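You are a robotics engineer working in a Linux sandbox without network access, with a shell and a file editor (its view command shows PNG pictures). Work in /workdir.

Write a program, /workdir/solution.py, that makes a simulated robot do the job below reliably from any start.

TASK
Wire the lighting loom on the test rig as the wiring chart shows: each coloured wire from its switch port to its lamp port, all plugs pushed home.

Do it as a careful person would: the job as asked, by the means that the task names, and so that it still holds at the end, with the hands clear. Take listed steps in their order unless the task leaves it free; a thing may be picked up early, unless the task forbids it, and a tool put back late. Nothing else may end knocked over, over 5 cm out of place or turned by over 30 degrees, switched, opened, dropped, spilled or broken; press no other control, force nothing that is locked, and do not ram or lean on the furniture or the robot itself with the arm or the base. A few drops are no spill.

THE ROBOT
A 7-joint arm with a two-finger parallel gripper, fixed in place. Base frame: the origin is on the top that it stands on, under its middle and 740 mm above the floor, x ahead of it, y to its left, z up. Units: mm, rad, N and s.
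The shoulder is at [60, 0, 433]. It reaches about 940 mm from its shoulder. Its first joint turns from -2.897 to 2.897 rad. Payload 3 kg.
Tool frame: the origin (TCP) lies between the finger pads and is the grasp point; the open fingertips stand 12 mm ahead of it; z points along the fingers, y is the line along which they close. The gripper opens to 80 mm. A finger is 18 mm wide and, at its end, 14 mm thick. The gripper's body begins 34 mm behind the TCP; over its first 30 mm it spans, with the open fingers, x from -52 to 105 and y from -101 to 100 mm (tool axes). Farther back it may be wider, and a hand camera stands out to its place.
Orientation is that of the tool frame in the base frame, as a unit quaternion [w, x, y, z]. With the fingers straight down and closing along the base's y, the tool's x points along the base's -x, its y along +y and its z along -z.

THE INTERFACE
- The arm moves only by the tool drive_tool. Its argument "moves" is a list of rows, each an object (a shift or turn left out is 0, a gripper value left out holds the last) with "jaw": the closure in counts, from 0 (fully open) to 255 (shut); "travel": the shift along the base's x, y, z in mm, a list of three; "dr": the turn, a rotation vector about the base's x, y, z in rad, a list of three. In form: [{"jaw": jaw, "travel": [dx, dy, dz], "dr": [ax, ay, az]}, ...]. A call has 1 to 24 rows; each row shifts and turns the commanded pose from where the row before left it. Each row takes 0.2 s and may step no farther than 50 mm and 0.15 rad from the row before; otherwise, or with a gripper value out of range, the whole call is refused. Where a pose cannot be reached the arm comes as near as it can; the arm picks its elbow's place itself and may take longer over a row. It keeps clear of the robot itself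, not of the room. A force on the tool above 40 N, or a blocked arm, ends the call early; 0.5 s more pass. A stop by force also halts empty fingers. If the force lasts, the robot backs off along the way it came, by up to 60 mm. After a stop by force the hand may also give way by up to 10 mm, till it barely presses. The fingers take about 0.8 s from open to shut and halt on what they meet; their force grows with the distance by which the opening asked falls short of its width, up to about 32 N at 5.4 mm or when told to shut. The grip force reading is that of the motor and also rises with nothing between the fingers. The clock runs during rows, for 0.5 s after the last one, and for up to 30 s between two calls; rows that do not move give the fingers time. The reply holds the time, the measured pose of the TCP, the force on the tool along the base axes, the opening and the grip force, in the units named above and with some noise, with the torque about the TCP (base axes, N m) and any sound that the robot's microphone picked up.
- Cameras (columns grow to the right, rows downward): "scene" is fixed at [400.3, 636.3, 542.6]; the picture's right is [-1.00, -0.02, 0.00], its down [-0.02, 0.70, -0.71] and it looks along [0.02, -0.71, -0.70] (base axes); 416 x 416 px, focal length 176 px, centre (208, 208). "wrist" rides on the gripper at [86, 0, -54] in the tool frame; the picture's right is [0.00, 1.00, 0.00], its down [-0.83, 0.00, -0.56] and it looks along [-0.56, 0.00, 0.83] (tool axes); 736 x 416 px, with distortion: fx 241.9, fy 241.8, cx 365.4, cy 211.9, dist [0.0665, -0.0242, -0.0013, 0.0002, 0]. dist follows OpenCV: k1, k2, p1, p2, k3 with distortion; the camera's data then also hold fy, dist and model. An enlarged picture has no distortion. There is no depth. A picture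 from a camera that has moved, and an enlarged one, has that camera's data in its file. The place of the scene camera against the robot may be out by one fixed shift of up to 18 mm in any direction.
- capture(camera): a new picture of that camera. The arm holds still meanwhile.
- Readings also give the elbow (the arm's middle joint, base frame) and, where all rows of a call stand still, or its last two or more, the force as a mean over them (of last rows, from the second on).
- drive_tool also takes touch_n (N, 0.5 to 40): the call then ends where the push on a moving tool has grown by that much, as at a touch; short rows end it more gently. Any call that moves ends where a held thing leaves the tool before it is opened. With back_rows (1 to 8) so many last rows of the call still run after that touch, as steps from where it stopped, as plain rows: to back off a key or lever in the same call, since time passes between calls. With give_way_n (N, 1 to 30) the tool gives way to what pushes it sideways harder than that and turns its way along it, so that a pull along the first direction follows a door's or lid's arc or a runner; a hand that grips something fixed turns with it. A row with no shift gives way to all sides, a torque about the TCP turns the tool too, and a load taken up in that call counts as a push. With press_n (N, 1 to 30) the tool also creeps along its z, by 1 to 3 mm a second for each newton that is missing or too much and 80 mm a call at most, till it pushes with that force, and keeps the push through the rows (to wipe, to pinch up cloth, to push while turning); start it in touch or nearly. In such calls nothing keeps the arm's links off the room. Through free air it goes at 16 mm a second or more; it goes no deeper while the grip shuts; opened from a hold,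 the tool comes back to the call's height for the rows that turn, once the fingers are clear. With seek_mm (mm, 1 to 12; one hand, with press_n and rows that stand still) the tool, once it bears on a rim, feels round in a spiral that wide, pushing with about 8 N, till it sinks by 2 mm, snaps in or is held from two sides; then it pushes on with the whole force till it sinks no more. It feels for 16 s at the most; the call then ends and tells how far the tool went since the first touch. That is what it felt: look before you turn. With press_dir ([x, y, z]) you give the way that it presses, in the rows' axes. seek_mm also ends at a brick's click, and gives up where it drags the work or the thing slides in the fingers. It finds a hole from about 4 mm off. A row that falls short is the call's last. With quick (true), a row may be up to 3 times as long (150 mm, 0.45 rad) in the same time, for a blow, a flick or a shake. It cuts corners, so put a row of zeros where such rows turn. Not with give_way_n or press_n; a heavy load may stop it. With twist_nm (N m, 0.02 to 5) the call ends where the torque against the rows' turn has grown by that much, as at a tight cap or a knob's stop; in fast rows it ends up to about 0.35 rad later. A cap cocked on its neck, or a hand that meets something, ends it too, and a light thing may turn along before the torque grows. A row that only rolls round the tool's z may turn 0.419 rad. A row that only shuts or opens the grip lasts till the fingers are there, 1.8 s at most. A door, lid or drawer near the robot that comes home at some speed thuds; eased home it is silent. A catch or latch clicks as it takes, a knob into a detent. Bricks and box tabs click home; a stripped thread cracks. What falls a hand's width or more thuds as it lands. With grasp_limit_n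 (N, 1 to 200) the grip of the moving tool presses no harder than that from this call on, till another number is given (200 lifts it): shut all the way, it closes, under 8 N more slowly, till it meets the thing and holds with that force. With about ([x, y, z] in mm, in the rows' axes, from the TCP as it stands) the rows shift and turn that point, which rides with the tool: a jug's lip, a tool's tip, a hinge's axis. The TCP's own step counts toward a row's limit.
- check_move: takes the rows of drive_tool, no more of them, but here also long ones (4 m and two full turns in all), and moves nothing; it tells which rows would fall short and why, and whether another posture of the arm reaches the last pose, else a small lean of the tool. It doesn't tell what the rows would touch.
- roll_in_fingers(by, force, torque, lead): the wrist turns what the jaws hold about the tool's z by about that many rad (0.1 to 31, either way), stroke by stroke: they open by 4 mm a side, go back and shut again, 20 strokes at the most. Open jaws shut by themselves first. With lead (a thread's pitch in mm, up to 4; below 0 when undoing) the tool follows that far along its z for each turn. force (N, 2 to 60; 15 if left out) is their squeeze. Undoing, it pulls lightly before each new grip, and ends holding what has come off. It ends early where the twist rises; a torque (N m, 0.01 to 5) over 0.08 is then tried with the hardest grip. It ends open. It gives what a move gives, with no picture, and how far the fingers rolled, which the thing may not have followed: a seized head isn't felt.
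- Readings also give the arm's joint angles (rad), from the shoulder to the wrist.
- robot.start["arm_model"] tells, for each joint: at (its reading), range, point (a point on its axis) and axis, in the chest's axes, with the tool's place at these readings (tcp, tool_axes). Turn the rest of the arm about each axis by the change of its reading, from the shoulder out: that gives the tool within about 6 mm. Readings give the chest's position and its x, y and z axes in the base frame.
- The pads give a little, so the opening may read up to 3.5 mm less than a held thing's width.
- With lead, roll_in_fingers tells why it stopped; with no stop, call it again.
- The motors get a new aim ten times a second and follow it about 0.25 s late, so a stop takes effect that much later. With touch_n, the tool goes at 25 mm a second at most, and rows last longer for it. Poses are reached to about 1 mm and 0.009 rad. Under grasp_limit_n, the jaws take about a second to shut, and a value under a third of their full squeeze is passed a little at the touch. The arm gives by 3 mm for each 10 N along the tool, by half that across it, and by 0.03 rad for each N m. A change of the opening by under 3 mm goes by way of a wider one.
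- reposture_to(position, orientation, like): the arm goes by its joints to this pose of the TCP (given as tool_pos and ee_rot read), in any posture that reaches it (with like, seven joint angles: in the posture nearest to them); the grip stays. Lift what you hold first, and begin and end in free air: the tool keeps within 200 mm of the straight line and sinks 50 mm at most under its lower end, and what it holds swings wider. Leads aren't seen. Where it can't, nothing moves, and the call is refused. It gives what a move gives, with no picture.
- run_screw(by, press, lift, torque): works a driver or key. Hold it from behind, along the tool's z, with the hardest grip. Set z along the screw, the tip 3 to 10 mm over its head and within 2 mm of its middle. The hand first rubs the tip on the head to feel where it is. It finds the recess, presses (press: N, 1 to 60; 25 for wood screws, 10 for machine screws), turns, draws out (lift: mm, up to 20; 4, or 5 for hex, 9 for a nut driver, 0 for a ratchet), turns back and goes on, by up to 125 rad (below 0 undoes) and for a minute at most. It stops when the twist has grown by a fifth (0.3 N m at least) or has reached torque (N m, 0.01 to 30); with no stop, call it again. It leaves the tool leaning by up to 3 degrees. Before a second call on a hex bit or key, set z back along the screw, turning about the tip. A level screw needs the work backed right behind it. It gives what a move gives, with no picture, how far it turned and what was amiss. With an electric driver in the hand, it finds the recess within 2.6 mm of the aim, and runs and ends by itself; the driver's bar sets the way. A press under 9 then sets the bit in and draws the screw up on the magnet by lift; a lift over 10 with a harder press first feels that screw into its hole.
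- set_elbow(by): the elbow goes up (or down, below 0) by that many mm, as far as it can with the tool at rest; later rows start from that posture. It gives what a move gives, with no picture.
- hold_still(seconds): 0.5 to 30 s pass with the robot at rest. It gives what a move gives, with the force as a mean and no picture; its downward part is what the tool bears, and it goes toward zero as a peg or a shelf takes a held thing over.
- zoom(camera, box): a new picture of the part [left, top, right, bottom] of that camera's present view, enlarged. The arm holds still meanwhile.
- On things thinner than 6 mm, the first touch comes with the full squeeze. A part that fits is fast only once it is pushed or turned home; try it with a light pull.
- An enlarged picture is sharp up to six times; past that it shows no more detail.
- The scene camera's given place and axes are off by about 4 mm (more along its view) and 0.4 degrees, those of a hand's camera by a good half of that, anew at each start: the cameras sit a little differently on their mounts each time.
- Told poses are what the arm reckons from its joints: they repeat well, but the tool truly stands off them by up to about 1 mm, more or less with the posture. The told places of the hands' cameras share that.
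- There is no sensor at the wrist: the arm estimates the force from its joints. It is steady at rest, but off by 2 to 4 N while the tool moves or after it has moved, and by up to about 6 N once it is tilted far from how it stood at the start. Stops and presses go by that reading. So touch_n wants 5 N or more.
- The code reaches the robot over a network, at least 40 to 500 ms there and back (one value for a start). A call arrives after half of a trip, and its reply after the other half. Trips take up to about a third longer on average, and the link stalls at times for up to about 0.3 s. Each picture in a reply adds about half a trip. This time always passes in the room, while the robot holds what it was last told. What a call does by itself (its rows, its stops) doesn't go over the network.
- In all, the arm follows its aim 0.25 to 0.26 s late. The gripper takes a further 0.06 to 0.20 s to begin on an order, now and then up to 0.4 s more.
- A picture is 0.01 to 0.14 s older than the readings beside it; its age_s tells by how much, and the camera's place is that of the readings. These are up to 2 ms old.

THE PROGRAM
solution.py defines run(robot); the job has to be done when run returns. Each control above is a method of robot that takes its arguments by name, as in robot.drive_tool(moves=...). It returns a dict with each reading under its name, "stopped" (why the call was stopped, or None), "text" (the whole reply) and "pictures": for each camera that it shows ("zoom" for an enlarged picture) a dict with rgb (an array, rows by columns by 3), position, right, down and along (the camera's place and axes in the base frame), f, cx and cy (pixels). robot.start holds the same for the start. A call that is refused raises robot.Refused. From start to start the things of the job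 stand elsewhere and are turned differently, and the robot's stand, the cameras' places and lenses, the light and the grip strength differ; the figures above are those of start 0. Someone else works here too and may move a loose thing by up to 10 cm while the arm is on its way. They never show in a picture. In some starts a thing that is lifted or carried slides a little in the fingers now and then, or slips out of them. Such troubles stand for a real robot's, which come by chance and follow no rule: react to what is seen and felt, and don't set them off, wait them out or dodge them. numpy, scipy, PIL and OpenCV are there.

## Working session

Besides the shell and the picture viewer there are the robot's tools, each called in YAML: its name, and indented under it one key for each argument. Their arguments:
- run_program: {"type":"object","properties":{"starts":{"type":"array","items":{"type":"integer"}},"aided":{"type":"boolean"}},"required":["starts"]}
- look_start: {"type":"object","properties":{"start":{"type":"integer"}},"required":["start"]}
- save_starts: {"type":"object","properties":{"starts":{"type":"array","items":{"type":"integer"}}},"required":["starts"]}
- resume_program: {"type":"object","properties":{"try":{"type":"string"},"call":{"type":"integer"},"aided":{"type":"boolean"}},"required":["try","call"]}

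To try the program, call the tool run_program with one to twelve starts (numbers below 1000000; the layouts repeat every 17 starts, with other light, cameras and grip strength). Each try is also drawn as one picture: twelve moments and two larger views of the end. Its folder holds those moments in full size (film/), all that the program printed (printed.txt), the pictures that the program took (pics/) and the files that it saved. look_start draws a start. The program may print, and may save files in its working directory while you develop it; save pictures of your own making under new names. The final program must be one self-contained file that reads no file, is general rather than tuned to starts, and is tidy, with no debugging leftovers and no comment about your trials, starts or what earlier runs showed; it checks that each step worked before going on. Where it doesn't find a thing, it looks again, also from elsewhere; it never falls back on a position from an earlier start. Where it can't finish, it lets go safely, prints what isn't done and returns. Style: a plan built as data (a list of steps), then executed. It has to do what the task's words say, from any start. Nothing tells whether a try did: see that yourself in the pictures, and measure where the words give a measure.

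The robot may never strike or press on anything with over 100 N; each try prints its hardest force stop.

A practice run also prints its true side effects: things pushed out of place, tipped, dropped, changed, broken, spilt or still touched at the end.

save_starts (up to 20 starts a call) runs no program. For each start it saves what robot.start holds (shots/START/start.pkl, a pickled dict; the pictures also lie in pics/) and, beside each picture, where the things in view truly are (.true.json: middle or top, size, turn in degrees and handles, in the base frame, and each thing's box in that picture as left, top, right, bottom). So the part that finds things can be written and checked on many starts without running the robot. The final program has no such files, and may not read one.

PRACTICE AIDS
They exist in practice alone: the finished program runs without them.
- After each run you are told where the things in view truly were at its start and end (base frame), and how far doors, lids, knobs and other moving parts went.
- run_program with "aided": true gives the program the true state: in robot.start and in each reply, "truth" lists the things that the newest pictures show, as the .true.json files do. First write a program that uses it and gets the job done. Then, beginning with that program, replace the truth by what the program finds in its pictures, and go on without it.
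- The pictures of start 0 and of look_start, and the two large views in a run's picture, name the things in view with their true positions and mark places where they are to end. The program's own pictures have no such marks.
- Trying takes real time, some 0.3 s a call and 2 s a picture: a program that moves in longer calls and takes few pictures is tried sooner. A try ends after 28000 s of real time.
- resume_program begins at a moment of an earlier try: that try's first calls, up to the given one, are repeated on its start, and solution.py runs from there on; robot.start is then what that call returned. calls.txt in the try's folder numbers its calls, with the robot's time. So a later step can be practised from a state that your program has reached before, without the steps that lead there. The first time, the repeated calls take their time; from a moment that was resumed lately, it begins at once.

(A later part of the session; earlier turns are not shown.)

View /tmp/a.png

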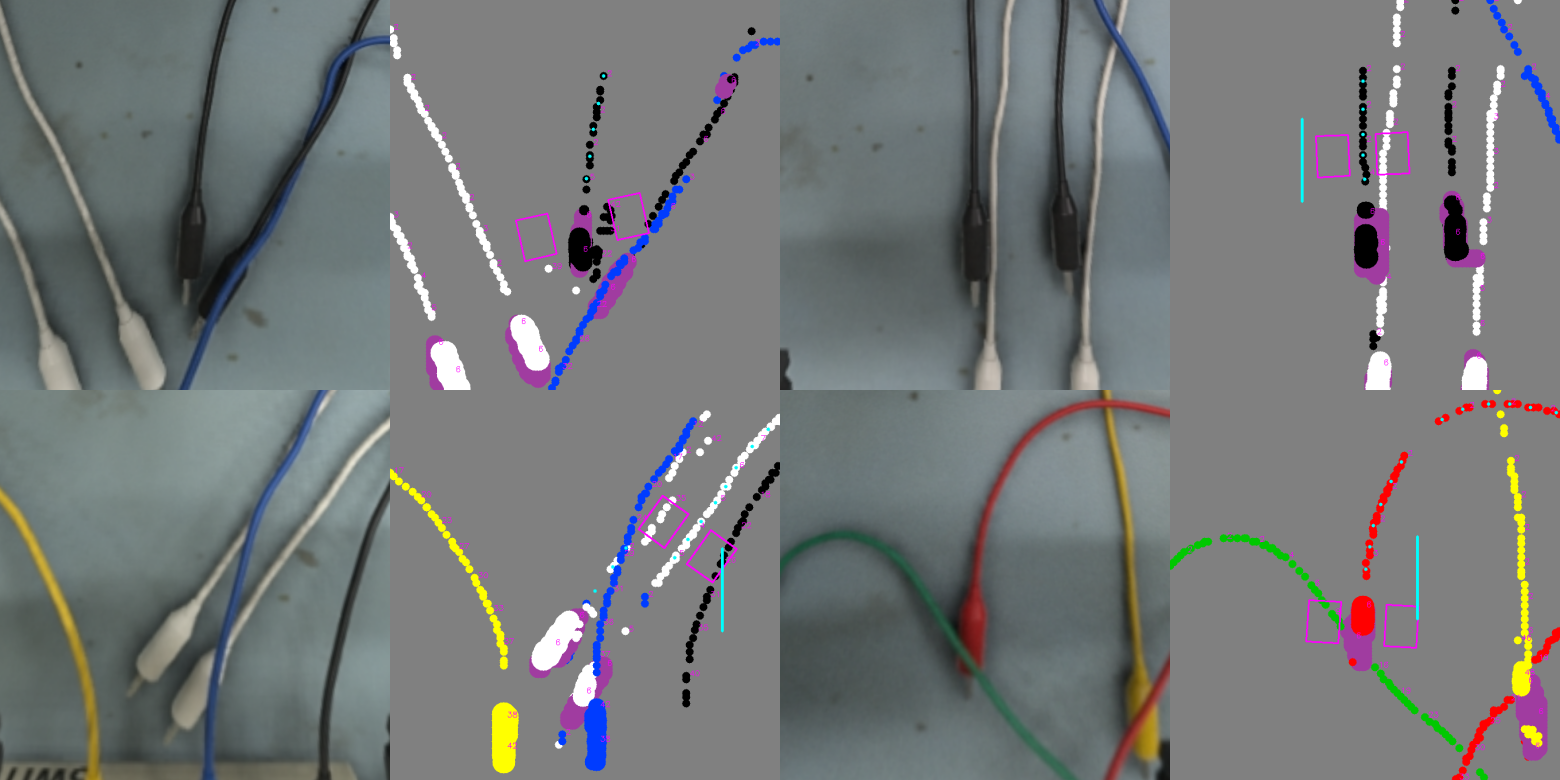

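```bash
cd /workdir; wc -l src/*; cat src/g_grips.py
```

```text
  190 src/a_base.py
   65 src/b_rig.py
   76 src/c_ports.py
   55 src/d_colours.py
  196 src/e_plugs.py
   76 src/f_chart.py
  201 src/g_grips.py
  159 src/h_arm.py
  375 src/j_work.py
   76 src/k_plan.py
 1469 total
# ---------------------------------------------------------------- choosing a grip

LEAN = 0.3                  # keeps the gripper's body off the lamps when the plug is home
HEADINGS = (-1.1, 2.6)      # the headings to which the wrist turns without a change of posture
FINGER = 14.0               # a finger's thickness

# For each kind of grip: the fingertips' height over the bench, the TCP's over what is gripped, the fingertips'
# over it before they go down, how far short they may stop, and the price of each mm of wire under them.
Heights = namedtuple("Heights", "tips tcp hover short price")
GRIP_HEIGHTS = {
    "leaning": Heights(1.2, 7.5, 7.0, 1.6, 3.0),
    "upright": Heights(1.2, 7.5, 7.0, 3.3, 1.2),
    "shallow": Heights(4.3, 10.5, 7.0, 1.2, 1.0),
    "wire": Heights(0.3, 2.0, 4.5, 1.4, 3.0),
}

# The hand's corners in the tool's frame: its body, the camera and what stands opposite, the fingertips.
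HAND = np.vstack([corners.reshape(-1, 3) for corners in (
    lattice([-18, 18], [-100, 100], [-34]), lattice([-27, 27], [-100, 100], [-60]),
    lattice([-52, 105], [-45, 45], [-56]), lattice([-9, 9], [-27, 27], [12]))])

Grip = namedtuple("Grip", "around kind cost pose over heading lean gap entry")


def tip_drop(lean):
    """How far the fingertips reach below the TCP."""
    return 12 * np.cos(lean) + 9 * abs(np.sin(lean))


def overlap(beads, places, heading, lean, half_width, front=9.5):
    """By how much each bead reaches into the space that the fingers pass on their way down or up."""
    offset = beads.points - places[..., None, :]
    along, across = offset @ ahead(heading), np.abs(offset @ aside(heading))
    front, rear = front + 10 * np.sin(lean), 9.5 + offset[..., 2] * np.tan(lean)
    return beads.radii + np.minimum(np.minimum(front - along, rear + along), half_width - across)


def ploughing(points, start, ends):
    """How far the fingers push any of the points along, on a level way from the start to each of the ends."""
    ways = (ends - start)[:, :2]
    along, across = np.split(np.vstack([unit(ways), unit(ways)[:, ::-1] * [1, -1]]) @ (points - start)[:, :2].T, 2)
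    lengths = np.linalg.norm(ways, axis=1, keepdims=True)
    return (np.minimum(lengths + 18 - along, lengths) * (along > 0) * (np.abs(across) < 18)).max(1, initial=0)


class Surroundings:
    """A loose plug with the wires round it and the plugs that are already in their ports."""

    def __init__(self, plug, beads, filled, arm):
        self.plug, self.beads, self.arm = plug, beads, arm
        self.rigid = lattice(np.arange(-46, 0, 8), [PORTS[port] for port in filled], [PORT_Z]).reshape(-1, 3)
        along, across, above = plug.frame.to_local(beads.points).T
        self.own = beads.colours == plug.colour
        body = self.own & (along > -48) & (along < 6) & (np.abs(across) < 5) & (np.abs(above) < 10)
        pin = np.isin(beads.colours, ["black", "white"]) & (np.abs(along - 7) < 9) & (np.abs(across) < 3) & (above < 6)
        heap = (beads.colours == "heap") & (along > -44) & (along < 14) & (np.abs(across) < 6)
        self.itself = body | pin | heap
        self.trailing = self.own & (along < 0) & (np.abs(across) < 5 - 0.08 * along)

    def hand_fits(self, places, axes, gap):
        """At which of the places the hand is within reach and keeps off the rig and the plugs in it."""
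        x, y, z = np.moveaxis((self.rigid - places[..., None, :]) @ axes, -1, 0)
        body = (np.abs(x) < 27) & (np.abs(y) < 107) & (z < -27.5)
        fingers = (np.abs(x) < 15) & (np.abs(y) < gap / 2 + FINGER + 2 - 0.5 * z)
        clear = ~(body | fingers).any(-1) & (places[..., 0] + (HAND @ axes[0]).max() < -4)
        return clear & (self.arm.overreach(Frame(places, axes)) < 0)

    def way_in(self, near, over, heading, lean, pin_ahead):
        """The nearest offset at which the fingers and the pin pass between the raised wires, and its cost."""
        span = np.arange(-52, 53, 4)
        offsets = lattice(span, span, [0]).reshape(-1, 3)
        costs = 0.05 * np.linalg.norm(offsets, axis=1)
        tops = self.beads.points[:, 2] + self.beads.radii
        parts = (over[2] - tip_drop(lean), FINGER, 9.5, 20), (9, 5, pin_ahead, 6 * (pin_ahead > 0))
        for lowest, half_width, front, price in parts:
            depth = overlap(self.beads.only(near & (tops > lowest)), over + offsets, heading, lean, half_width, front)
            costs += price * ramp(depth.max(1, initial=-9), -5, 1)
        costs[~self.hand_fits(over + offsets, tool_axes(heading, lean), 0)] = np.inf
        return offsets[costs.argmin()], costs.min()

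    def way_out(self, grip, correction):
        """The poses that bring the plug out from under the wires, with its pin kept low where there is room."""
        places = np.array([correction, correction if grip.entry is None else grip.entry]) + grip.over.origin + 3 * UP
        upright = tool_axes(grip.heading, 0)
        dip = grip.kind == "leaning" and grip.entry is not None and self.hand_fits(places, upright, 11).all()
        return [Frame(place, upright if dip else grip.pose.axes) for place in places]

    def spreading(self, grip):
        """A pose past the grip and a wider gap, which bend the brushed wires clear of the fingers."""
        for past, wider in ((12, 24), (6, 24), (0, 24), (6, 12), (0, 12)):
            pose = shifted(grip.over, -past * unit(grip.entry))
            if self.hand_fits(pose.origin, pose.axes, grip.gap + wider):
                return pose, grip.gap + wider
        return grip.over, grip.gap

    def grip(self, kind, cost, target, heading, lean, gap, others):
        """The grip, with the cost of whatever is in the fingers' way added; None where the hand does not fit."""
        heights, axes = GRIP_HEIGHTS[kind], tool_axes(heading, lean)
        place = np.r_[target[:2], max(tip_drop(lean) + heights.tips, target[2] + heights.tcp)]
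        if not HEADINGS[0] <= heading <= HEADINGS[1] or not self.hand_fits(place, axes, gap):
            return None
        hover = target[2] + heights.hover
        over = np.r_[place[:2], hover + tip_drop(lean)]
        near = others & (np.linalg.norm(self.beads.points - place, axis=1) < 90)
        beads = self.beads.only(near)
        along, across, _ = ((beads.points - place) @ turn(UP * heading)).T
        z, depth = beads.points[:, 2], overlap(beads, place, heading, lean, gap / 2 + FINGER)
        tips = place[2] - tip_drop(lean) + np.clip(along + 6, 0, 18) * np.sin(lean)
        pliant = (beads.radii < 3) & (np.abs(across) > PLUG_RADIUS)
        rise = np.maximum(np.where(pliant, 4.5, z + beads.radii) - tips, 0)
        pinched = (np.abs(across) < gap / 2 - 1) & (z > tips)
        hindrance = np.where(rise > 5, 25, rise * heights.price + 5 * pinched + 0.25 * (z - 3))
        cost += (hindrance * ramp(depth, -2.5, 0.5) * ramp(-z, -hover - 5, -hover - 1)).max(initial=0)
        pin_ahead = (self.plug.at(PIN) - place) @ ahead(heading) * (kind == "leaning")
        over_pin = (overlap(beads, place, heading, lean, 5, pin_ahead) > -3) & (z > 7) & (along > 0) & (pin_ahead > 0)
        entry = None
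        if (over_pin | (depth > -4) & (z > hover)).any():
            entry, detour = self.way_in(near & ~self.trailing, over, heading, lean, pin_ahead)
            cost += 0.5 + detour
        return Grip(self, kind, cost, Frame(place, axes), Frame(over, axes), heading, lean, gap, entry)

    def plug_grips(self):
        """Grips on the plug's body: leaning, to take it to its port, or otherwise, to shift it first."""
        plug = self.plug
        kinds = [("leaning", 0, 0, np.clip(LEAN + plug.pitch, 0.0, 0.36)), ("upright", 3, 0, 0.0),
                 ("upright", 4, np.pi, 0.0), ("upright", 5, 0, -0.5), ("shallow", 4, 0, 0.0), ("shallow", 5, np.pi, 0.0)]
        skews = (0, 0.15, -0.15, 0.3, -0.3, 0.45, -0.45, 0.7, -0.7)
        for (kind, cost, flip, lean), skew in itertools.product(kinds, skews):
            heading = wrap(plug.heading + skew + flip)
            alongs = (-21, -17) if kind == "leaning" else (-18, -10)
            for along, (slack, shift) in itertools.product(alongs, ((9, 0), (5, 0), (9, 2), (9, -2))):
                extra = 0.15 * (along - alongs[0]) + 5 * abs(skew) + 0.3 * (slack < 9) + 0.2 * abs(shift)
                yield self.grip(kind, cost + extra, plug.at(along) + shift * aside(heading), heading, lean,
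                                2 * PLUG_RADIUS + slack + 24 * abs(skew), ~self.itself)

    def wire_path(self):
        """Points along the wire from the plug's tail on, bridging what other wires hide."""
        wire = self.beads.points[self.own & (self.beads.radii < 3) & ~self.itself]
        path, course = [self.plug.at(-42)], -ahead(self.plug.heading)
        for _ in range(18):
            wire = wire[np.linalg.norm((wire - path[-1])[:, :2], axis=1) > 8]
            steps = (wire - path[-1]) * [1, 1, 0]
            climbs = np.maximum(np.abs(wire[:, 2] - path[-1][2]) - 3, 0)
            costs = np.linalg.norm(steps, axis=1) + 13 * (1 - unit(steps) @ course) + 1.5 * climbs
            if costs.min(initial=np.inf) > 34:
                break
            path.append(wire[np.linalg.norm(wire - wire[costs.argmin()], axis=1) < 3.5].mean(0))
            course = unit(0.5 * course + unit((path[-1] - path[-2]) * [1, 1, 0]))

    def wire_grips(self):
        """Grips on the wire behind the plug, to draw the plug out of a crowd or away from the rig."""
        path = self.wire_path()
        for before, point, after in zip(path, path[1:], path[2:]):
            course = unit(before - after)
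            itself = self.own & (np.linalg.norm(np.cross(self.beads.points - point, course)[:, 2:], axis=1) < 5)
            cost = 7 + 0.025 * np.linalg.norm(point - path[0]) + 0.2 * max(point[2] - 15, 0)
            for flip, lean, skew in itertools.product((0, np.pi), (0.0, 0.35, -0.5), (0, 0.4, -0.4)):
                heading = wrap(np.arctan2(course[1], course[0]) + flip + skew)
                yield self.grip("wire", cost + 10 * abs(lean) + 8 * abs(skew) + 0.3 * flip, point, heading, lean,
                                12 + 18 * abs(skew), ~itself | (self.beads.radii > 3))

    def grips(self):
        return [grip for grip in (*self.plug_grips(), *self.wire_grips()) if grip is not None]

    def held_by(self, grip, tool):
        """The plug's pose in the tool's frame, once the fingers have squared it and its wire has straightened."""
        plug = self.plug
        way = (plug.nose - tool.origin) * [1, 1, 0]
        heading = grip.heading + np.pi * (way @ ahead(grip.heading) < 0)
        nose = np.r_[(tool.origin + np.linalg.norm(way) * ahead(heading))[:2], plug.nose[2]]
        return tool.relate(plug._replace(nose=nose, heading=heading).frame)

    def free_place(self, grip, held):
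        """A pose of the hand that lays the held plug, turned toward the rig, where there is room beside it."""
        by_wire = grip.kind == "wire"
        pointing = np.arctan2(*grip.pose.carry(held).axes[1::-1, 0])
        swing = np.clip(pointing, -0.8, 0.8) if by_wire else pointing
        heading = np.clip(grip.heading - swing, -0.6, 2.9)
        axes, pointing = tool_axes(heading, grip.lean), pointing + heading - grip.heading
        span = np.arange(-96, 97, 4)
        start = self.plug.at(-15)
        middles = np.clip(start + lattice(span, span[6:-6], [0]).reshape(-1, 3), [-260, -280, 0], [-75, 300, 0])
        middles[:, 2] = PLUG_RADIUS + 2
        places = middles - axes @ held.to_world([-15, 0, 0])
        places[:, 2] = np.maximum(places[:, 2], tip_drop(grip.lean) + 5)
        others = self.beads.only(~self.itself & ~self.trailing)
        offset = np.abs(others.points - middles[:, None])
        crowding = others.radii + np.minimum(34 - offset[..., 0], 30 - offset[..., 1])
        costs = (crowding * np.where(others.points[:, 2] < 17, 1.0, 0.25)).max(1, initial=0)
        costs += 0.07 * np.linalg.norm(middles - start, axis=1)
        raised = self.beads.points[~self.itself & ~self.trailing & (self.beads.points[:, 2] > 12)]
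        costs += 0.4 * np.maximum(ploughing(raised, self.way_out(grip, 0 * UP)[-1].origin, places) - 10, 0)
        if by_wire:
            pull = places - grip.pose.origin
            costs += 0.4 * np.maximum(pull @ ahead(pointing) + 30, 0) + 0.1 * np.abs(pull @ aside(pointing))
        costs += 30 * ~self.hand_fits(middles + [5, 10, 8], tool_axes(0.7 * pointing, LEAN), 20)
        costs[~self.hand_fits(places, axes, 20)] = np.inf
        return Frame(places[costs.argmin()], axes) if costs.min() < np.inf else shifted(grip.pose, [-60, 0, 4])
```

```bash
cd /workdir; cat src/h_arm.py src/j_work.py src/k_plan.py
```

```text
# ---------------------------------------------------------------- the arm

WRIST_OFFSET, WRIST_HEIGHT = 88.0, 207.0     # from the tool's axis and from the TCP
FULL_STRETCH = 712.0
READY = hand_pose(-160, 0, 180)
SOFT_GRIP, FULL_GRIP = 7, 200


def jaw_counts(gap):
    return int(np.clip(round(255 * (1 - gap / 80)), 0, 255))


class Arm:
    """The robot's controls, in the rig's frame."""

    def __init__(self, robot):
        self.robot = robot
        self.reply = robot.start
        self.rig = Frame.level(0, 0, 0)
        self.mount = Frame.level(0, 0, 0)
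        self.order = Frame.of_tool(robot.start)
        self.tool_from_camera = View(robot.start["pictures"]["wrist"]).camera.relate(self.order)
        self.shoulder = np.add(robot.start["chest position"], robot.start["arm_model"]["point"][0])
        self.heard = Counter()

    @property
    def tool(self):
        return self.rig.relate(Frame.of_tool(self.reply))

    @property
    def aim(self):
        return self.rig.relate(self.order)

    @property
    def force(self):
        return np.array(self.reply["ft_force"]) @ self.rig.axes

    @property
    def opening(self):
        return self.reply["opening"]

    def overreach(self, pose):
        """By how much the wrist would be too far from the shoulder, in mm."""
        x, y, z = np.moveaxis(pose.to_local(self.rig.to_local(self.shoulder)), -1, 0)
        return np.hypot(np.hypot(x, y) - WRIST_OFFSET, z + WRIST_HEIGHT) - FULL_STRETCH

    def rows_to(self, poses, step, swing):
        """Rows through the poses, rounded so that the rounding does not add up."""
        rows, last = [], self.order
        for pose in map(self.rig.carry, poses):
            shift = pose.origin - last.origin
            twist = Rotation.from_matrix(pose.axes @ last.axes.T).as_rotvec()
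            shares = np.linspace(0, 1, int(max(np.linalg.norm(shift) / step, np.linalg.norm(twist) / swing)) + 2)
            shifts, twists = (np.diff(np.outer(shares, whole).round(digits), axis=0).round(digits).tolist()
                              for whole, digits in ((shift, 1), (twist, 3)))
            rows += [{"travel": travel, "dr": dr} for travel, dr in zip(shifts, twists)]
            last = pose
        return rows

    def reaches(self, *poses):
        try:
            return "short" not in self.robot.check_move(moves=self.rows_to(poses, 1000.0, 4.0))["text"]
        except self.robot.Refused:
            return False

    def note(self, reply):
        """Keeps the reply and counts its sounds: a plug snaps as it comes home, and pops as it comes out."""
        self.reply = reply
        self.heard.update({sound: str(reply.get("heard")).count(sound) for sound in ("snap", "pop")})

    def drive(self, rows, **options):
        self.note(self.robot.drive_tool(moves=rows, **options))
        if self.reply["stopped"] or self.reply.get("heard"): log("   !", brief(self.reply["stopped"]), self.reply.get("heard"), self.tool.origin, self.force)  #dbg
        return not self.reply["stopped"]

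    def move(self, *poses, step=35.0, swing=None, gap=None, rest=0, **options):
        """Drives through the poses; tells whether it got to the last one without a stop."""
        rows = self.rows_to(poses, step, swing or min(0.12, step / 150)) + [{"travel": [0, 0, 0]}] * rest
        if gap is not None:
            rows[0]["jaw"] = jaw_counts(gap)
        for first in range(0, len(rows), 24):
            if not self.drive(rows[first:first + 24], **options):
                self.order = Frame.of_tool(self.reply)
                return False
        self.order = self.rig.carry(poses[-1])
        if rest > 1:
            self.order = Frame.of_tool(self.reply)
        return True

    def arrives(self, *poses, **options):
        """A move through free air; tells whether the arm could follow it to its end."""
        if not self.move(*poses, **options):
            raise Trouble("the hand was stopped on its way")
        if np.linalg.norm(self.tool.origin - poses[-1].origin) < 5:
            return True
        log("  SHORT", poses[-1].origin, self.tool.origin, np.array(self.reply["joint angles"]))  #dbg
        self.order = Frame.of_tool(self.reply)
        return False

    def go(self, *poses, **options):
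        if not self.arrives(*poses, **options):
            raise Trouble("the hand did not get where it was sent")

    def swing_to(self, pose):
        """Goes by the joints to a pose high over the bench, with the elbow up and the wrist not turned over."""
        goal = self.rig.carry(pose)
        bearing = np.arctan2(*(goal.origin - self.shoulder)[1::-1])
        self.note(self.robot.reposture_to(
            position=goal.origin.tolist(), like=[float(bearing), 0.4, 0, 2.3, 0, 0.5, 1.0],
            orientation=np.roll(Rotation.from_matrix(goal.axes).as_quat(), 1).tolist()))
        self.order = Frame.of_tool(self.reply)

    def keep_posture(self):
        """Undoes a turned-over shoulder, which swings the elbow toward the wall, or wrist, which costs reach."""
        _, bend, twist, _, wrist, *_ = self.reply["joint angles"]
        if abs(twist) > 1.3 or abs(wrist) > 1.9:
            log("  STRAIGHTEN", np.array(self.reply["joint angles"]))  #dbg
            self.move(at_height(self.aim, max(self.aim.origin[2], 120)), shifted(READY, [0, -60, 20]))
            self.swing_to(READY)
        elif abs(twist) > 0.4 and bend < 0.3:
            self.note(self.robot.set_elbow(by=100))
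            self.order = Frame.of_tool(self.reply)

    def feel_for_hole(self):
        self.drive([{"travel": [0, 0, 0]}] * 3, press_n=18, seek_mm=6, press_dir=self.rig.axes[:, 0].tolist())
        self.order = Frame.of_tool(self.reply)

    def set_gap(self, gap, limit=FULL_GRIP):
        for _ in range(2):
            if self.drive([{"jaw": jaw_counts(gap)}], grasp_limit_n=limit):
                return
            self.order = Frame.of_tool(self.reply)

    def shut(self, gap=0.0):
        """Closes the fingers slowly till they meet something, then squeezes."""
        self.set_gap(gap, SOFT_GRIP)
        log("  soft", self.opening, self.force)  #dbg
        self.set_gap(gap)

    def view(self, reply, name):
        view = View(reply["pictures"][name])
        view.base, view.camera = self.rig.inverse(), self.rig.relate(view.camera)
        view.tool, view.opening = view.camera.carry(self.tool_from_camera), self.opening
        view.camera = view.camera.carry(self.mount)
        keep(view, name)  #dbg
        return view

    def look(self):
        return self.view(self.robot.capture(camera="wrist"), "wrist")

    def look_closely(self, points):
        """An enlarged picture of the points."""
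        wide = View(self.robot.start["pictures"]["wrist"])
        wide.camera = self.tool.carry(self.tool_from_camera.relate(self.mount))
        pixels = np.clip(wide.project(points), 0, wide.rgb.shape[1::-1]).reshape(-1, 2)
        box = [int(edge) for edge in (*pixels.min(0), *pixels.max(0))]
        return self.view(self.robot.zoom(camera="wrist", box=box), "zoom")


# ---------------------------------------------------------------- the steps

TRAVEL_Z = 80.0             # with the TCP this high the fingertips pass over the plugged wires
BENCH = (-BENCH_DEPTH, -520), (0, 520)
HELD_VIEW = lattice([-22, 30], [-42, 42], [10])


class Fitter:
    """Does the steps, and keeps what is known of the chart, the loose plugs and the filled ports."""

    def __init__(self, robot):
        self.arm = Arm(robot)
        self.chart = {}
        self.loose = {colour: [] for colour in COLOURS}
        self.filled = set()
        self.tried = {port: [] for port in PORTS}
        self.colour = None      # of the plug in hand
        self.held = None        # its pose in the tool's frame

    def open_ports(self, colour):
        return [port for port in self.chart[colour] if port not in self.filled]

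    def rise(self):
        if self.arm.aim.origin[2] < TRAVEL_Z - 3:
            self.arm.move(at_height(self.arm.aim, TRAVEL_Z), step=15)

    def look_from(self, pose):
        self.rise()
        self.arm.keep_posture()
        self.arm.move(shifted(pose, [0, -1.2 * max(self.arm.overreach(pose), 0), 0]), gap=80, rest=2)
        return self.arm.look()

    # Getting ready

    def overviews(self):
        """Pictures that may show the rig: those at hand, then new ones from high up round the robot."""
        arm = self.arm
        yield View(arm.robot.start["pictures"]["scene"])
        yield arm.view(arm.robot.start, "wrist")
        x, y, _ = arm.tool.origin
        for bearing in (*np.arange(np.arctan2(y, x), -1.9, -0.5), *np.arange(-1.5, 1.9, 0.5)):
            yield self.look_from(hand_pose(*450 * ahead(bearing)[:2], 430, bearing - 0.8))
            yield View(arm.robot.capture(camera="scene")["pictures"]["scene"])

    def find_rig(self):
        arm = self.arm
        arm.rig = Frame.level(0, 0, 0)
        arm.move(at_height(arm.aim, 430))
        for view in self.overviews():
            likeness, guess = spot_rig(view)
            if likeness > 0.65:
                arm.rig = guess
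                arm.move(hand_pose(-200, -70, 430))
                likeness, correction = spot_rig(self.look_from(hand_pose(-200, -70, 300, lean=0.15)))
                log("rig", likeness)  #dbg
                if likeness > 0.7:
                    arm.rig = arm.rig.carry(correction)
                    return
                arm.rig = Frame.level(0, 0, 0)
                arm.move(at_height(arm.aim, 430))
        raise Trouble("the rig was not found")

    def measure_rig(self):
        """Finds the rig's exact place and the camera's on the hand, from the ports seen at many angles."""
        arm = self.arm
        first = [hand_pose(-130, 0, 130, lean=0.35)]
        second = [hand_pose(-70, 0, 110, lean=0.55), hand_pose(-110, -230, 130, lean=0.25),
                  hand_pose(-100, -60, 120, 0.6, 0.35), hand_pose(-45, 0, 120, lean=-0.05),
                  hand_pose(-100, 60, 120, -0.6, 0.35), hand_pose(-110, 220, 120, lean=0.35)]
        for poses, reach, tolerance in ((first, 18, 7.0), (second, 10, 0.5)):
            views = [self.look_from(pose) for pose in poses]
            sightings = [(view, pixels) for view in views if len(pixels := find_ports(view, reach)) > 3]
            if len(sightings) <= len(poses) / 2:
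                raise Trouble("too few ports were seen")
            correction, mount, error = fit_ports(sightings, free_mount=len(poses) > 1)
            log("calib", correction.origin, mount.origin, error, [len(s[1]) for s in sightings])  #dbg
            if error > tolerance:
                raise Trouble("the ports do not lie as expected")
            arm.rig, arm.mount = arm.rig.carry(correction), arm.mount.carry(mount)

    def locate_rig(self):
        self.find_rig()
        self.arm.swing_to(READY)
        self.measure_rig()

    def read_chart(self):
        arm = self.arm
        arm.move(READY)
        for y, z, lean in ((-80, 350, 0.45), (-100, 330, 0.6), (-60, 330, 0.6), (-95, 360, 0.4)):
            arm.swing_to(hand_pose(-210, y, z, lean=lean))
            arm.move(arm.aim, gap=80, rest=2)
            self.chart = parse_chart(arm.look_closely(on_chart([110, -260], [90, 335]))) or {}
            if self.chart:
                return arm.swing_to(READY)
        raise Trouble("the chart could not be read")

    def survey(self, *colours):
        """Looks over the bench for the loose plugs, and again from elsewhere if some are missing."""
        routes = [((-120, -240), (-170, -110), (-120, 20), (-170, 150), (-120, 280)),
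                  ((-40, 360), (-230, 240), (-40, 110), (-230, -20), (-40, -150), (-60, -290))]
        missing = list(colours or COLOURS)
        for route in routes:
            views = [self.look_from(hand_pose(x, y, 190, lean=-0.25)) for x, y in route]
            for colour in list(missing):
                found = find_plugs(views, colour, *BENCH, len(self.open_ports(colour)))
                log("survey", *map(show, found))  #dbg
                if found or route is routes[0]:
                    self.loose[colour] = found
                if len(found) == len(self.open_ports(colour)):
                    missing.remove(colour)
            if not missing:
                return

    # Fetching a plug

    def plug_for(self, colour, port):
        """Of a wire's loose plugs, the one on the port's side."""
        if not self.loose[colour]:
            self.survey(colour)
        if not self.loose[colour]:
            raise Trouble(f"no loose {colour} plug was found")
        side = 2 * PORTS[port] - sum(PORTS[end] for end in self.chart[colour])
        return max(self.loose[colour], key=lambda plug: side * plug.nose[1])

    def grips_on(self, plug, beads):
        beads = beads.with_plugs(other.settled() for other in self.loose[plug.colour] if other is not plug)
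        return Surroundings(plug.settled(), beads, self.filled, self.arm).grips()

    def inspect(self, colour, port):
        """Looks from three sides at the plug for the port; gives the grips on it, and on its twin if that is close."""
        for _ in range(4):
            middle = self.plug_for(colour, port).at(-15)
            centre = hand_pose(min(middle[0] + 45, -32), max(middle[1], -235), 105, lean=-0.15)
            centre.origin[1] -= max(self.arm.overreach(centre) + 65, 0)
            views = [self.look_from(shifted(centre, shift)) for shift in ([0, -60, 0], [-65, 0, 0], [0, 60, 0])]
            self.loose[colour] = find_plugs(views, colour, middle - 130, middle + 130, len(self.open_ports(colour)))
            log("inspect", *map(show, self.loose[colour]))  #dbg
            if self.loose[colour] and np.linalg.norm((seen := self.plug_for(colour, port).at(-15)) - middle) < 40:
                beads = find_beads(views, np.minimum(self.plug_for(colour, port).at(-35), [-80, np.inf, 0]))
                return [grip for plug in self.loose[colour] if np.linalg.norm(plug.at(-15) - seen) < 28
                        for grip in self.grips_on(plug, beads)]
        raise Trouble(f"the {colour} plug could not be seen from close by")

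    def choose_grip(self, grips, port):
        """The cheapest grip in reach; grips like those tried for this port already count as dearer."""
        def cost(grip):
            return grip.cost + sum(1.5 + 3 * (np.linalg.norm(grip.pose.origin - old.pose.origin) < 13)
                                   for old in self.tried[port] if old.kind == grip.kind)

        refused = set()
        for grip in sorted(grips, key=cost):
            alike = (round(grip.lean, 1), round(grip.heading, 1), *np.round(grip.pose.origin[:2] / 12))
            entry = grip.over if grip.entry is None else shifted(grip.over, grip.entry)
            way = at_height(entry, TRAVEL_Z), entry, grip.pose, shifted(grip.pose, [0, -10, 0])
            if alike not in refused and self.arm.reaches(*way):
                self.tried[port].append(grip)
                log("grip", grip.kind, "cost %.1f" % grip.cost, grip.around.plug.frame.to_local(grip.pose.origin), "skew %.2f lean %.2f" % (abs(wrap(grip.heading - grip.around.plug.heading)), grip.lean), grip.gap, grip.entry, "refused", len(refused))  #dbg
                return grip
            refused.add(alike)
        raise Trouble("the plug is out of reach")

    def hover(self, grip):
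        """Brings the fingers just over the plug, brushing raised wires aside."""
        arm = self.arm
        entry = grip.over if grip.entry is None else shifted(grip.over, grip.entry)
        arm.go(at_height(entry, TRAVEL_Z), gap=grip.gap if grip.entry is None else 1, rest=2)
        arm.go(entry, step=10, rest=2)
        if grip.entry is not None:
            past, gap = grip.around.spreading(grip)
            arm.go(past, step=6)
            arm.set_gap(gap, SOFT_GRIP)
            arm.go(grip.over, step=6, gap=grip.gap, rest=2)

    def look_again(self, grip):
        """By how much the grip has to shift to have the plug midway between the fingers."""
        plug, side = grip.around.plug, grip.pose.axes[:, 1]
        (seen,), likeness = fit_plugs([self.arm.look()], [plug])
        slip, turned = (seen.at(-18) - plug.at(-18)) @ side, abs(wrap(seen.heading - plug.heading))
        if likeness < 0.7 or abs(slip) > 1.5 or turned > 0.15: log("  recheck", likeness, slip, turned)  #dbg
        if UNSEEN < likeness < 0.3 or likeness > 0.6 and (abs(slip) > 5 or turned > 0.3):
            raise Trouble(f"the {plug.colour} plug has moved")
        return side * slip * (likeness > 0.6)

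    def take(self, grip):
        """Grips and lifts a little; tells whether the plug is held well enough to be pushed home."""
        arm = self.arm
        self.hover(grip)
        correction = 0 * UP if grip.kind == "wire" else self.look_again(grip)
        if grip.kind == "wire": arm.look()  #dbg
        if np.linalg.norm(correction) > 1:
            arm.go(shifted(grip.over, correction), step=4)
        pose = shifted(grip.pose, correction)
        arm.move(pose, step=1.2, touch_n=6)
        short = arm.tool.origin[2] - pose.origin[2]
        log("  down", arm.tool.origin - pose.origin, arm.force)  #dbg
        if short > GRIP_HEIGHTS[grip.kind].short:
            raise Trouble("a finger came down on something")
        if short > 1.6:
            arm.move(shifted(pose, (short + 0.5) * UP))
        arm.shut(0.4 if grip.kind == "wire" else 0)
        log("  shut", arm.opening, arm.tool.origin - pose.origin, arm.force)  #dbg
        if arm.opening < 0.9:
            raise Trouble(f"the fingers missed the {grip.around.plug.colour} plug")
        self.held = grip.around.held_by(grip, arm.tool)
        arm.go(*grip.around.way_out(grip, correction), step=7, swing=0.1)
        return grip.kind == "leaning" and 9.3 < arm.opening < 11.2

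    def lay_down(self, pose):
        arm = self.arm
        arm.move(at_height(pose, max(arm.aim.origin[2], pose.origin[2] + 16)), shifted(pose, 12 * UP), step=10, rest=2)
        arm.move(pose, step=2, touch_n=7)
        arm.set_gap(max(arm.opening + 8, 14))
        self.loose[self.colour].append(Plug(self.colour, arm.tool.carry(self.held).origin, 0.0, 0.0))
        log("  LAID", show(self.loose[self.colour][-1]))  #dbg
        self.held = None
        self.rise()

    def fetch(self, colour, port):
        """Gets the plug into the fingers, first moving it to a free place if it lies in a crowd."""
        self.colour = colour
        for _ in range(4):
            grip = self.choose_grip(self.inspect(colour, port), port)
            ready = self.take(grip)
            self.loose[colour] = [plug for plug in self.loose[colour]
                                  if np.linalg.norm((plug.nose - grip.around.plug.nose)[:2]) > 1]
            if ready:
                return
            self.lay_down(grip.around.free_place(grip, self.held))
        raise Trouble(f"no good grip was had on the {colour} plug")

    # Plugging it in

    def go_over(self, port, held, standoff):
        """Goes over the place before a port; gives the hand's pose with the plug home.

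        The hand rolls about the pin where the port is very far from the robot or very near.
        """
        arm = self.arm
        self.rise()
        for roll in np.arange(0, 0.46, 0.05) if PORTS[port] > 0 else np.arange(0, -0.41, -0.1):
            home = Frame(port_place(port), turn([roll, 0, 0])).carry(held.inverse())
            front, beyond = shifted(home, [-standoff, -8, -3]), shifted(home, [6, -4, 0])
            if arm.overreach(beyond) < -12 + 15 * roll and arm.reaches(at_height(front, TRAVEL_Z), front, beyond):
                above = at_height(shifted(home, [-standoff, 0, 0]), TRAVEL_Z)
                if arm.arrives(above, step=18) and (PORTS[port] > -220 or arm.reaches(front, beyond)):
                    if roll: log("  roll", roll, np.array(arm.reply["joint angles"]))  #dbg
                    return home
        raise Trouble(f"{port} is out of reach")

    def push(self, home):
        """Pushes the plug in, feeling for the hole if the pin meets its rim; tells whether it snapped home."""
        arm = self.arm
        snaps = arm.heard["snap"]
        arm.move(shifted(home, [5.5, 0, 0]), step=2, touch_n=22)
        if arm.heard["snap"] == snaps and arm.opening > 8:
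            log("  no snap", arm.tool.origin - home.origin, arm.force)  #dbg
            if arm.tool.origin[0] < home.origin[0] - 6:
                arm.move(shifted(arm.tool, [-2, 0, 0]), step=3)
                arm.feel_for_hole()
            else:
                arm.move(shifted(arm.tool, [0.5, 0, 0]))
                arm.move(shifted(home, [11, 0, 0]), step=2, touch_n=22)
        log("  pushed", arm.heard["snap"] > snaps, arm.tool.origin - home.origin, arm.force, arm.opening)  #dbg
        return arm.heard["snap"] > snaps

    def leave_plugged(self, port):
        arm = self.arm
        arm.move(shifted(arm.tool, [0.5, 0, 0]))
        arm.set_gap(19)
        self.held = None
        self.filled.add(port)
        arm.move(shifted(arm.aim, -34 * arm.aim.axes[:, 2]), step=12)

    def shake_off(self):
        """Draws the held plug back and dips its pin, so that a wire that lies across it slides off."""
        arm = self.arm
        log("  SHAKE")  #dbg
        x, y, _ = arm.aim.origin
        back = shifted(arm.aim, [-70 - x, 0, 0])
        level = hand_pose(-135, np.clip(y, -210, 130), TRAVEL_Z, lean=LEAN)
        dipped = hand_pose(-150, level.origin[1], TRAVEL_Z - 5, lean=-0.7)
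        arm.go(back, step=8)
        arm.move(at_height(back, TRAVEL_Z), level, dipped, shifted(dipped, [-50, 0, 0]), step=18)
        arm.move(shifted(level, [-65, 0, 10]), step=18)

    def connect(self, colour, port):
        arm = self.arm
        log("=====", colour, port, arm.reply["t"], np.array(arm.reply["joint angles"]))  #dbg
        self.fetch(colour, port)
        for last_try in (False, True):
            home = self.go_over(port, self.held, 42)
            arm.go(shifted(home, [-42, 0, -2]), step=10, rest=2)
            if not 9 < arm.opening < 11.5:
                raise Trouble(f"the {colour} plug has slipped")
            if port_is_open(arm.look_closely(arm.tool.to_world(HELD_VIEW)), port) or last_try:
                arm.go(shifted(home, [-PIN - 7, 0, 0]), step=8, rest=1)
                if self.push(home):
                    return self.leave_plugged(port)
            if not last_try:
                self.shake_off()
        raise Trouble("the plug did not snap home")

    # Finishing

    def reseat(self, colour, port, short):
        """Grips a plug that stands in its port anew, draws it back a little and pushes it home again."""
        arm = self.arm
        log("  RESEAT", port, short)  #dbg
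        held = hand_pose(-22, 0, 8, lean=0.35).inverse()
        arm.keep_posture()
        home = self.go_over(port, held, 12 + short)
        start = shifted(home, [-short, 0, 0])
        arm.set_gap(20)
        arm.go(start, step=5, touch_n=12)
        arm.shut()
        self.filled.remove(port)
        if arm.opening < 8:
            raise Trouble(f"there is no plug in {port}")
        self.colour, self.held = colour, held
        pops = arm.heard["pop"]
        arm.move(shifted(home, [-max(short, 8), 0, 0]), step=2)
        arm.heard["pop"] = pops
        if not self.push(home):
            raise Trouble("the plug did not snap home")
        self.leave_plugged(port)

    def check_ports(self):
        """Looks at all the ports, forgets those that are empty and reseats plugs that may have come loose."""
        stations = np.arange(-240, 300, 96)
        views = [self.look_from(hand_pose(-50, y, 120, lean=-0.1)) for y in stations]
        pops, standing = self.arm.heard.pop("pop", 0), []
        for colour, ports in self.chart.items():
            for port in self.filled.intersection(ports):
                nearest = [views[k] for k in np.argsort(np.abs(stations - PORTS[port]))[:2]]
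                (plug,), likeness = fit_plugs(nearest, [Plug(colour, port_place(port), 0.0, 0.0)])
                log("check", port, likeness, plug.at(-28) - port_place(port) + [28, 0, 0], [round(float(port_scores(v, port_place(port), 3).max()), 2) for v in nearest])  #dbg
                if likeness < 0.5 and any(find_port(view, port_place(port), 3) is not None for view in nearest):
                    self.filled.remove(port)
                    pops -= 1
                else:
                    standing.append((colour, port, np.clip(-28 - plug.at(-28)[0], 0, PIN), likeness))
        doubtful = [entry for entry in standing if entry[2] > 2.5 or UNSEEN < entry[3] < 0.35]
        for colour, port, short, likeness in standing if pops > 0 else doubtful:
            attempt(self, f"reseat the {colour} plug in {port}", Fitter.reseat, colour, port, short * (likeness > 0.6))

    def let_go(self):
        """Lays down whatever is held, and lifts the hand clear."""
        arm = self.arm
        if self.held is not None and arm.opening > 0.9:
            x, y, _ = arm.tool.origin
            arm.move(shifted(arm.aim, [min(-75 - x, 0), 0, 0]), step=8)
            self.lay_down(hand_pose(min(x, -100), np.clip(y, -270, 170), 18, lean=0.25))
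        self.held = None
        if arm.opening < 12:
            arm.set_gap(arm.opening + 8)
        self.rise()

    def park(self):
        self.let_go()
        self.arm.keep_posture()
        self.arm.go(READY, gap=80)


def attempt(fitter, title, action, *arguments):
    """Does the action; if it goes wrong, says why and frees the hand. Tells whether it worked."""
    try:
        action(fitter, *arguments)
        return True
    except (Trouble, fitter.arm.robot.Refused) as trouble:
        log("TROUBLE", title, trouble)  #dbg
        print(f"Could not {title}: {trouble}.")
        fitter.let_go()
        return False


# ---------------------------------------------------------------- the plan

Step = namedtuple("Step", "title action arguments tries")

PREPARATION = [
    Step("locate the rig", Fitter.locate_rig, (), 3),
    Step("read the chart", Fitter.read_chart, (), 2),
    Step("find the plugs", Fitter.survey, (), 1),
]
CHECK = Step("check the ports", Fitter.check_ports, (), 1)
PARK = Step("take the hand clear", Fitter.park, (), 2)
ROUNDS = 3


def dragging(first, second):
    """How likely a wire with the first plugs is to drag one with the second plugs up against the rig."""
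    if not first or not second:
        return 0.0
    lines = [np.vstack([plug.at(np.arange(-230, 1, 10)) for plug in plugs])[:, :2] for plugs in (first, second)]
    distance = np.linalg.norm(lines[0][:, None] - lines[1], axis=-1).min()
    lead = max(plug.nose[0] for plug in second) - max(plug.nose[0] for plug in first)
    return 10 * ramp(-distance, -40, -20) * ramp(lead, -5, 50)


def hindrance(fitter, first, second):
    """How much harder the second wire's plugs are to get at once the first wire is moved and plugged in."""
    ports = np.array([PORTS[port] for port in fitter.chart[first]])
    swept = [*ports, *(plug.at(along)[1] for plug in fitter.loose[first] for along in (0, -220))]
    total = dragging(fitter.loose[first], fitter.loose[second])
    for x, y, _ in (plug.at(-15) for plug in fitter.loose[second]):
        beneath = 1 - ramp(np.abs(ports - y).min(), 25, 45)
        total += beneath * (0.7 + 2.5 * ramp(x, -80, -50))
        total += (2.5 * ramp(-x, 100, 150) + 1.5 * ramp(x, -70, -45)) * (min(swept) - 40 < y < max(swept) + 40)
    return total


def awkwardness(fitter, colour, port):
    """Low for the end to do first: the one with a short way, close to the rig and within easy reach."""
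    if not fitter.loose[colour]:
        return 0.0
    plug = fitter.plug_for(colour, port)
    too_far = fitter.arm.overreach(hand_pose(*plug.at(-21)[:2], 15, plug.heading + 0.45, LEAN)) > 0
    return abs(PORTS[port] - plug.nose[1]) - 300 * ramp(plug.nose[0], -55, -25) + 1000 * too_far


def wiring_plan(fitter):
    """A step for each open port: the wires in the order of least hindrance."""
    colours = [colour for colour in fitter.chart if fitter.open_ports(colour)]
    costs = {pair: hindrance(fitter, *pair) for pair in itertools.permutations(colours, 2)}
    order = min(itertools.permutations(colours), key=lambda order: sum(map(costs.get, itertools.combinations(order, 2))))
    plan = []
    for colour in order:
        ports = sorted(fitter.open_ports(colour), key=lambda port: awkwardness(fitter, colour, port))
        plan += [Step(f"plug the {colour} wire into {port}", Fitter.connect, (colour, port), 5) for port in ports]
    return plan + [CHECK]


def execute(fitter, step):
    """Tries a step as often as it allows; tells whether it worked."""
    return any(attempt(fitter, step.title, step.action, *step.arguments) for _ in range(step.tries))


def run(robot):
    fitter = Fitter(robot)
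    if not all(execute(fitter, step) for step in PREPARATION):
        print("Not done: no wire is plugged in.")
        return
    for _ in range(ROUNDS):
        for step in wiring_plan(fitter):
            if fitter.arm.reply["t"] > 1100: break  #dbg
            execute(fitter, step)
        if len(fitter.filled) == len(PORTS):
            break
    execute(fitter, PARK)
    undone = [f"{colour} to {port}" for colour in fitter.chart for port in fitter.open_ports(colour)]
    print(f"Not done: {', '.join(undone)}." if undone else "All seven wires are plugged in as the chart shows.")
```

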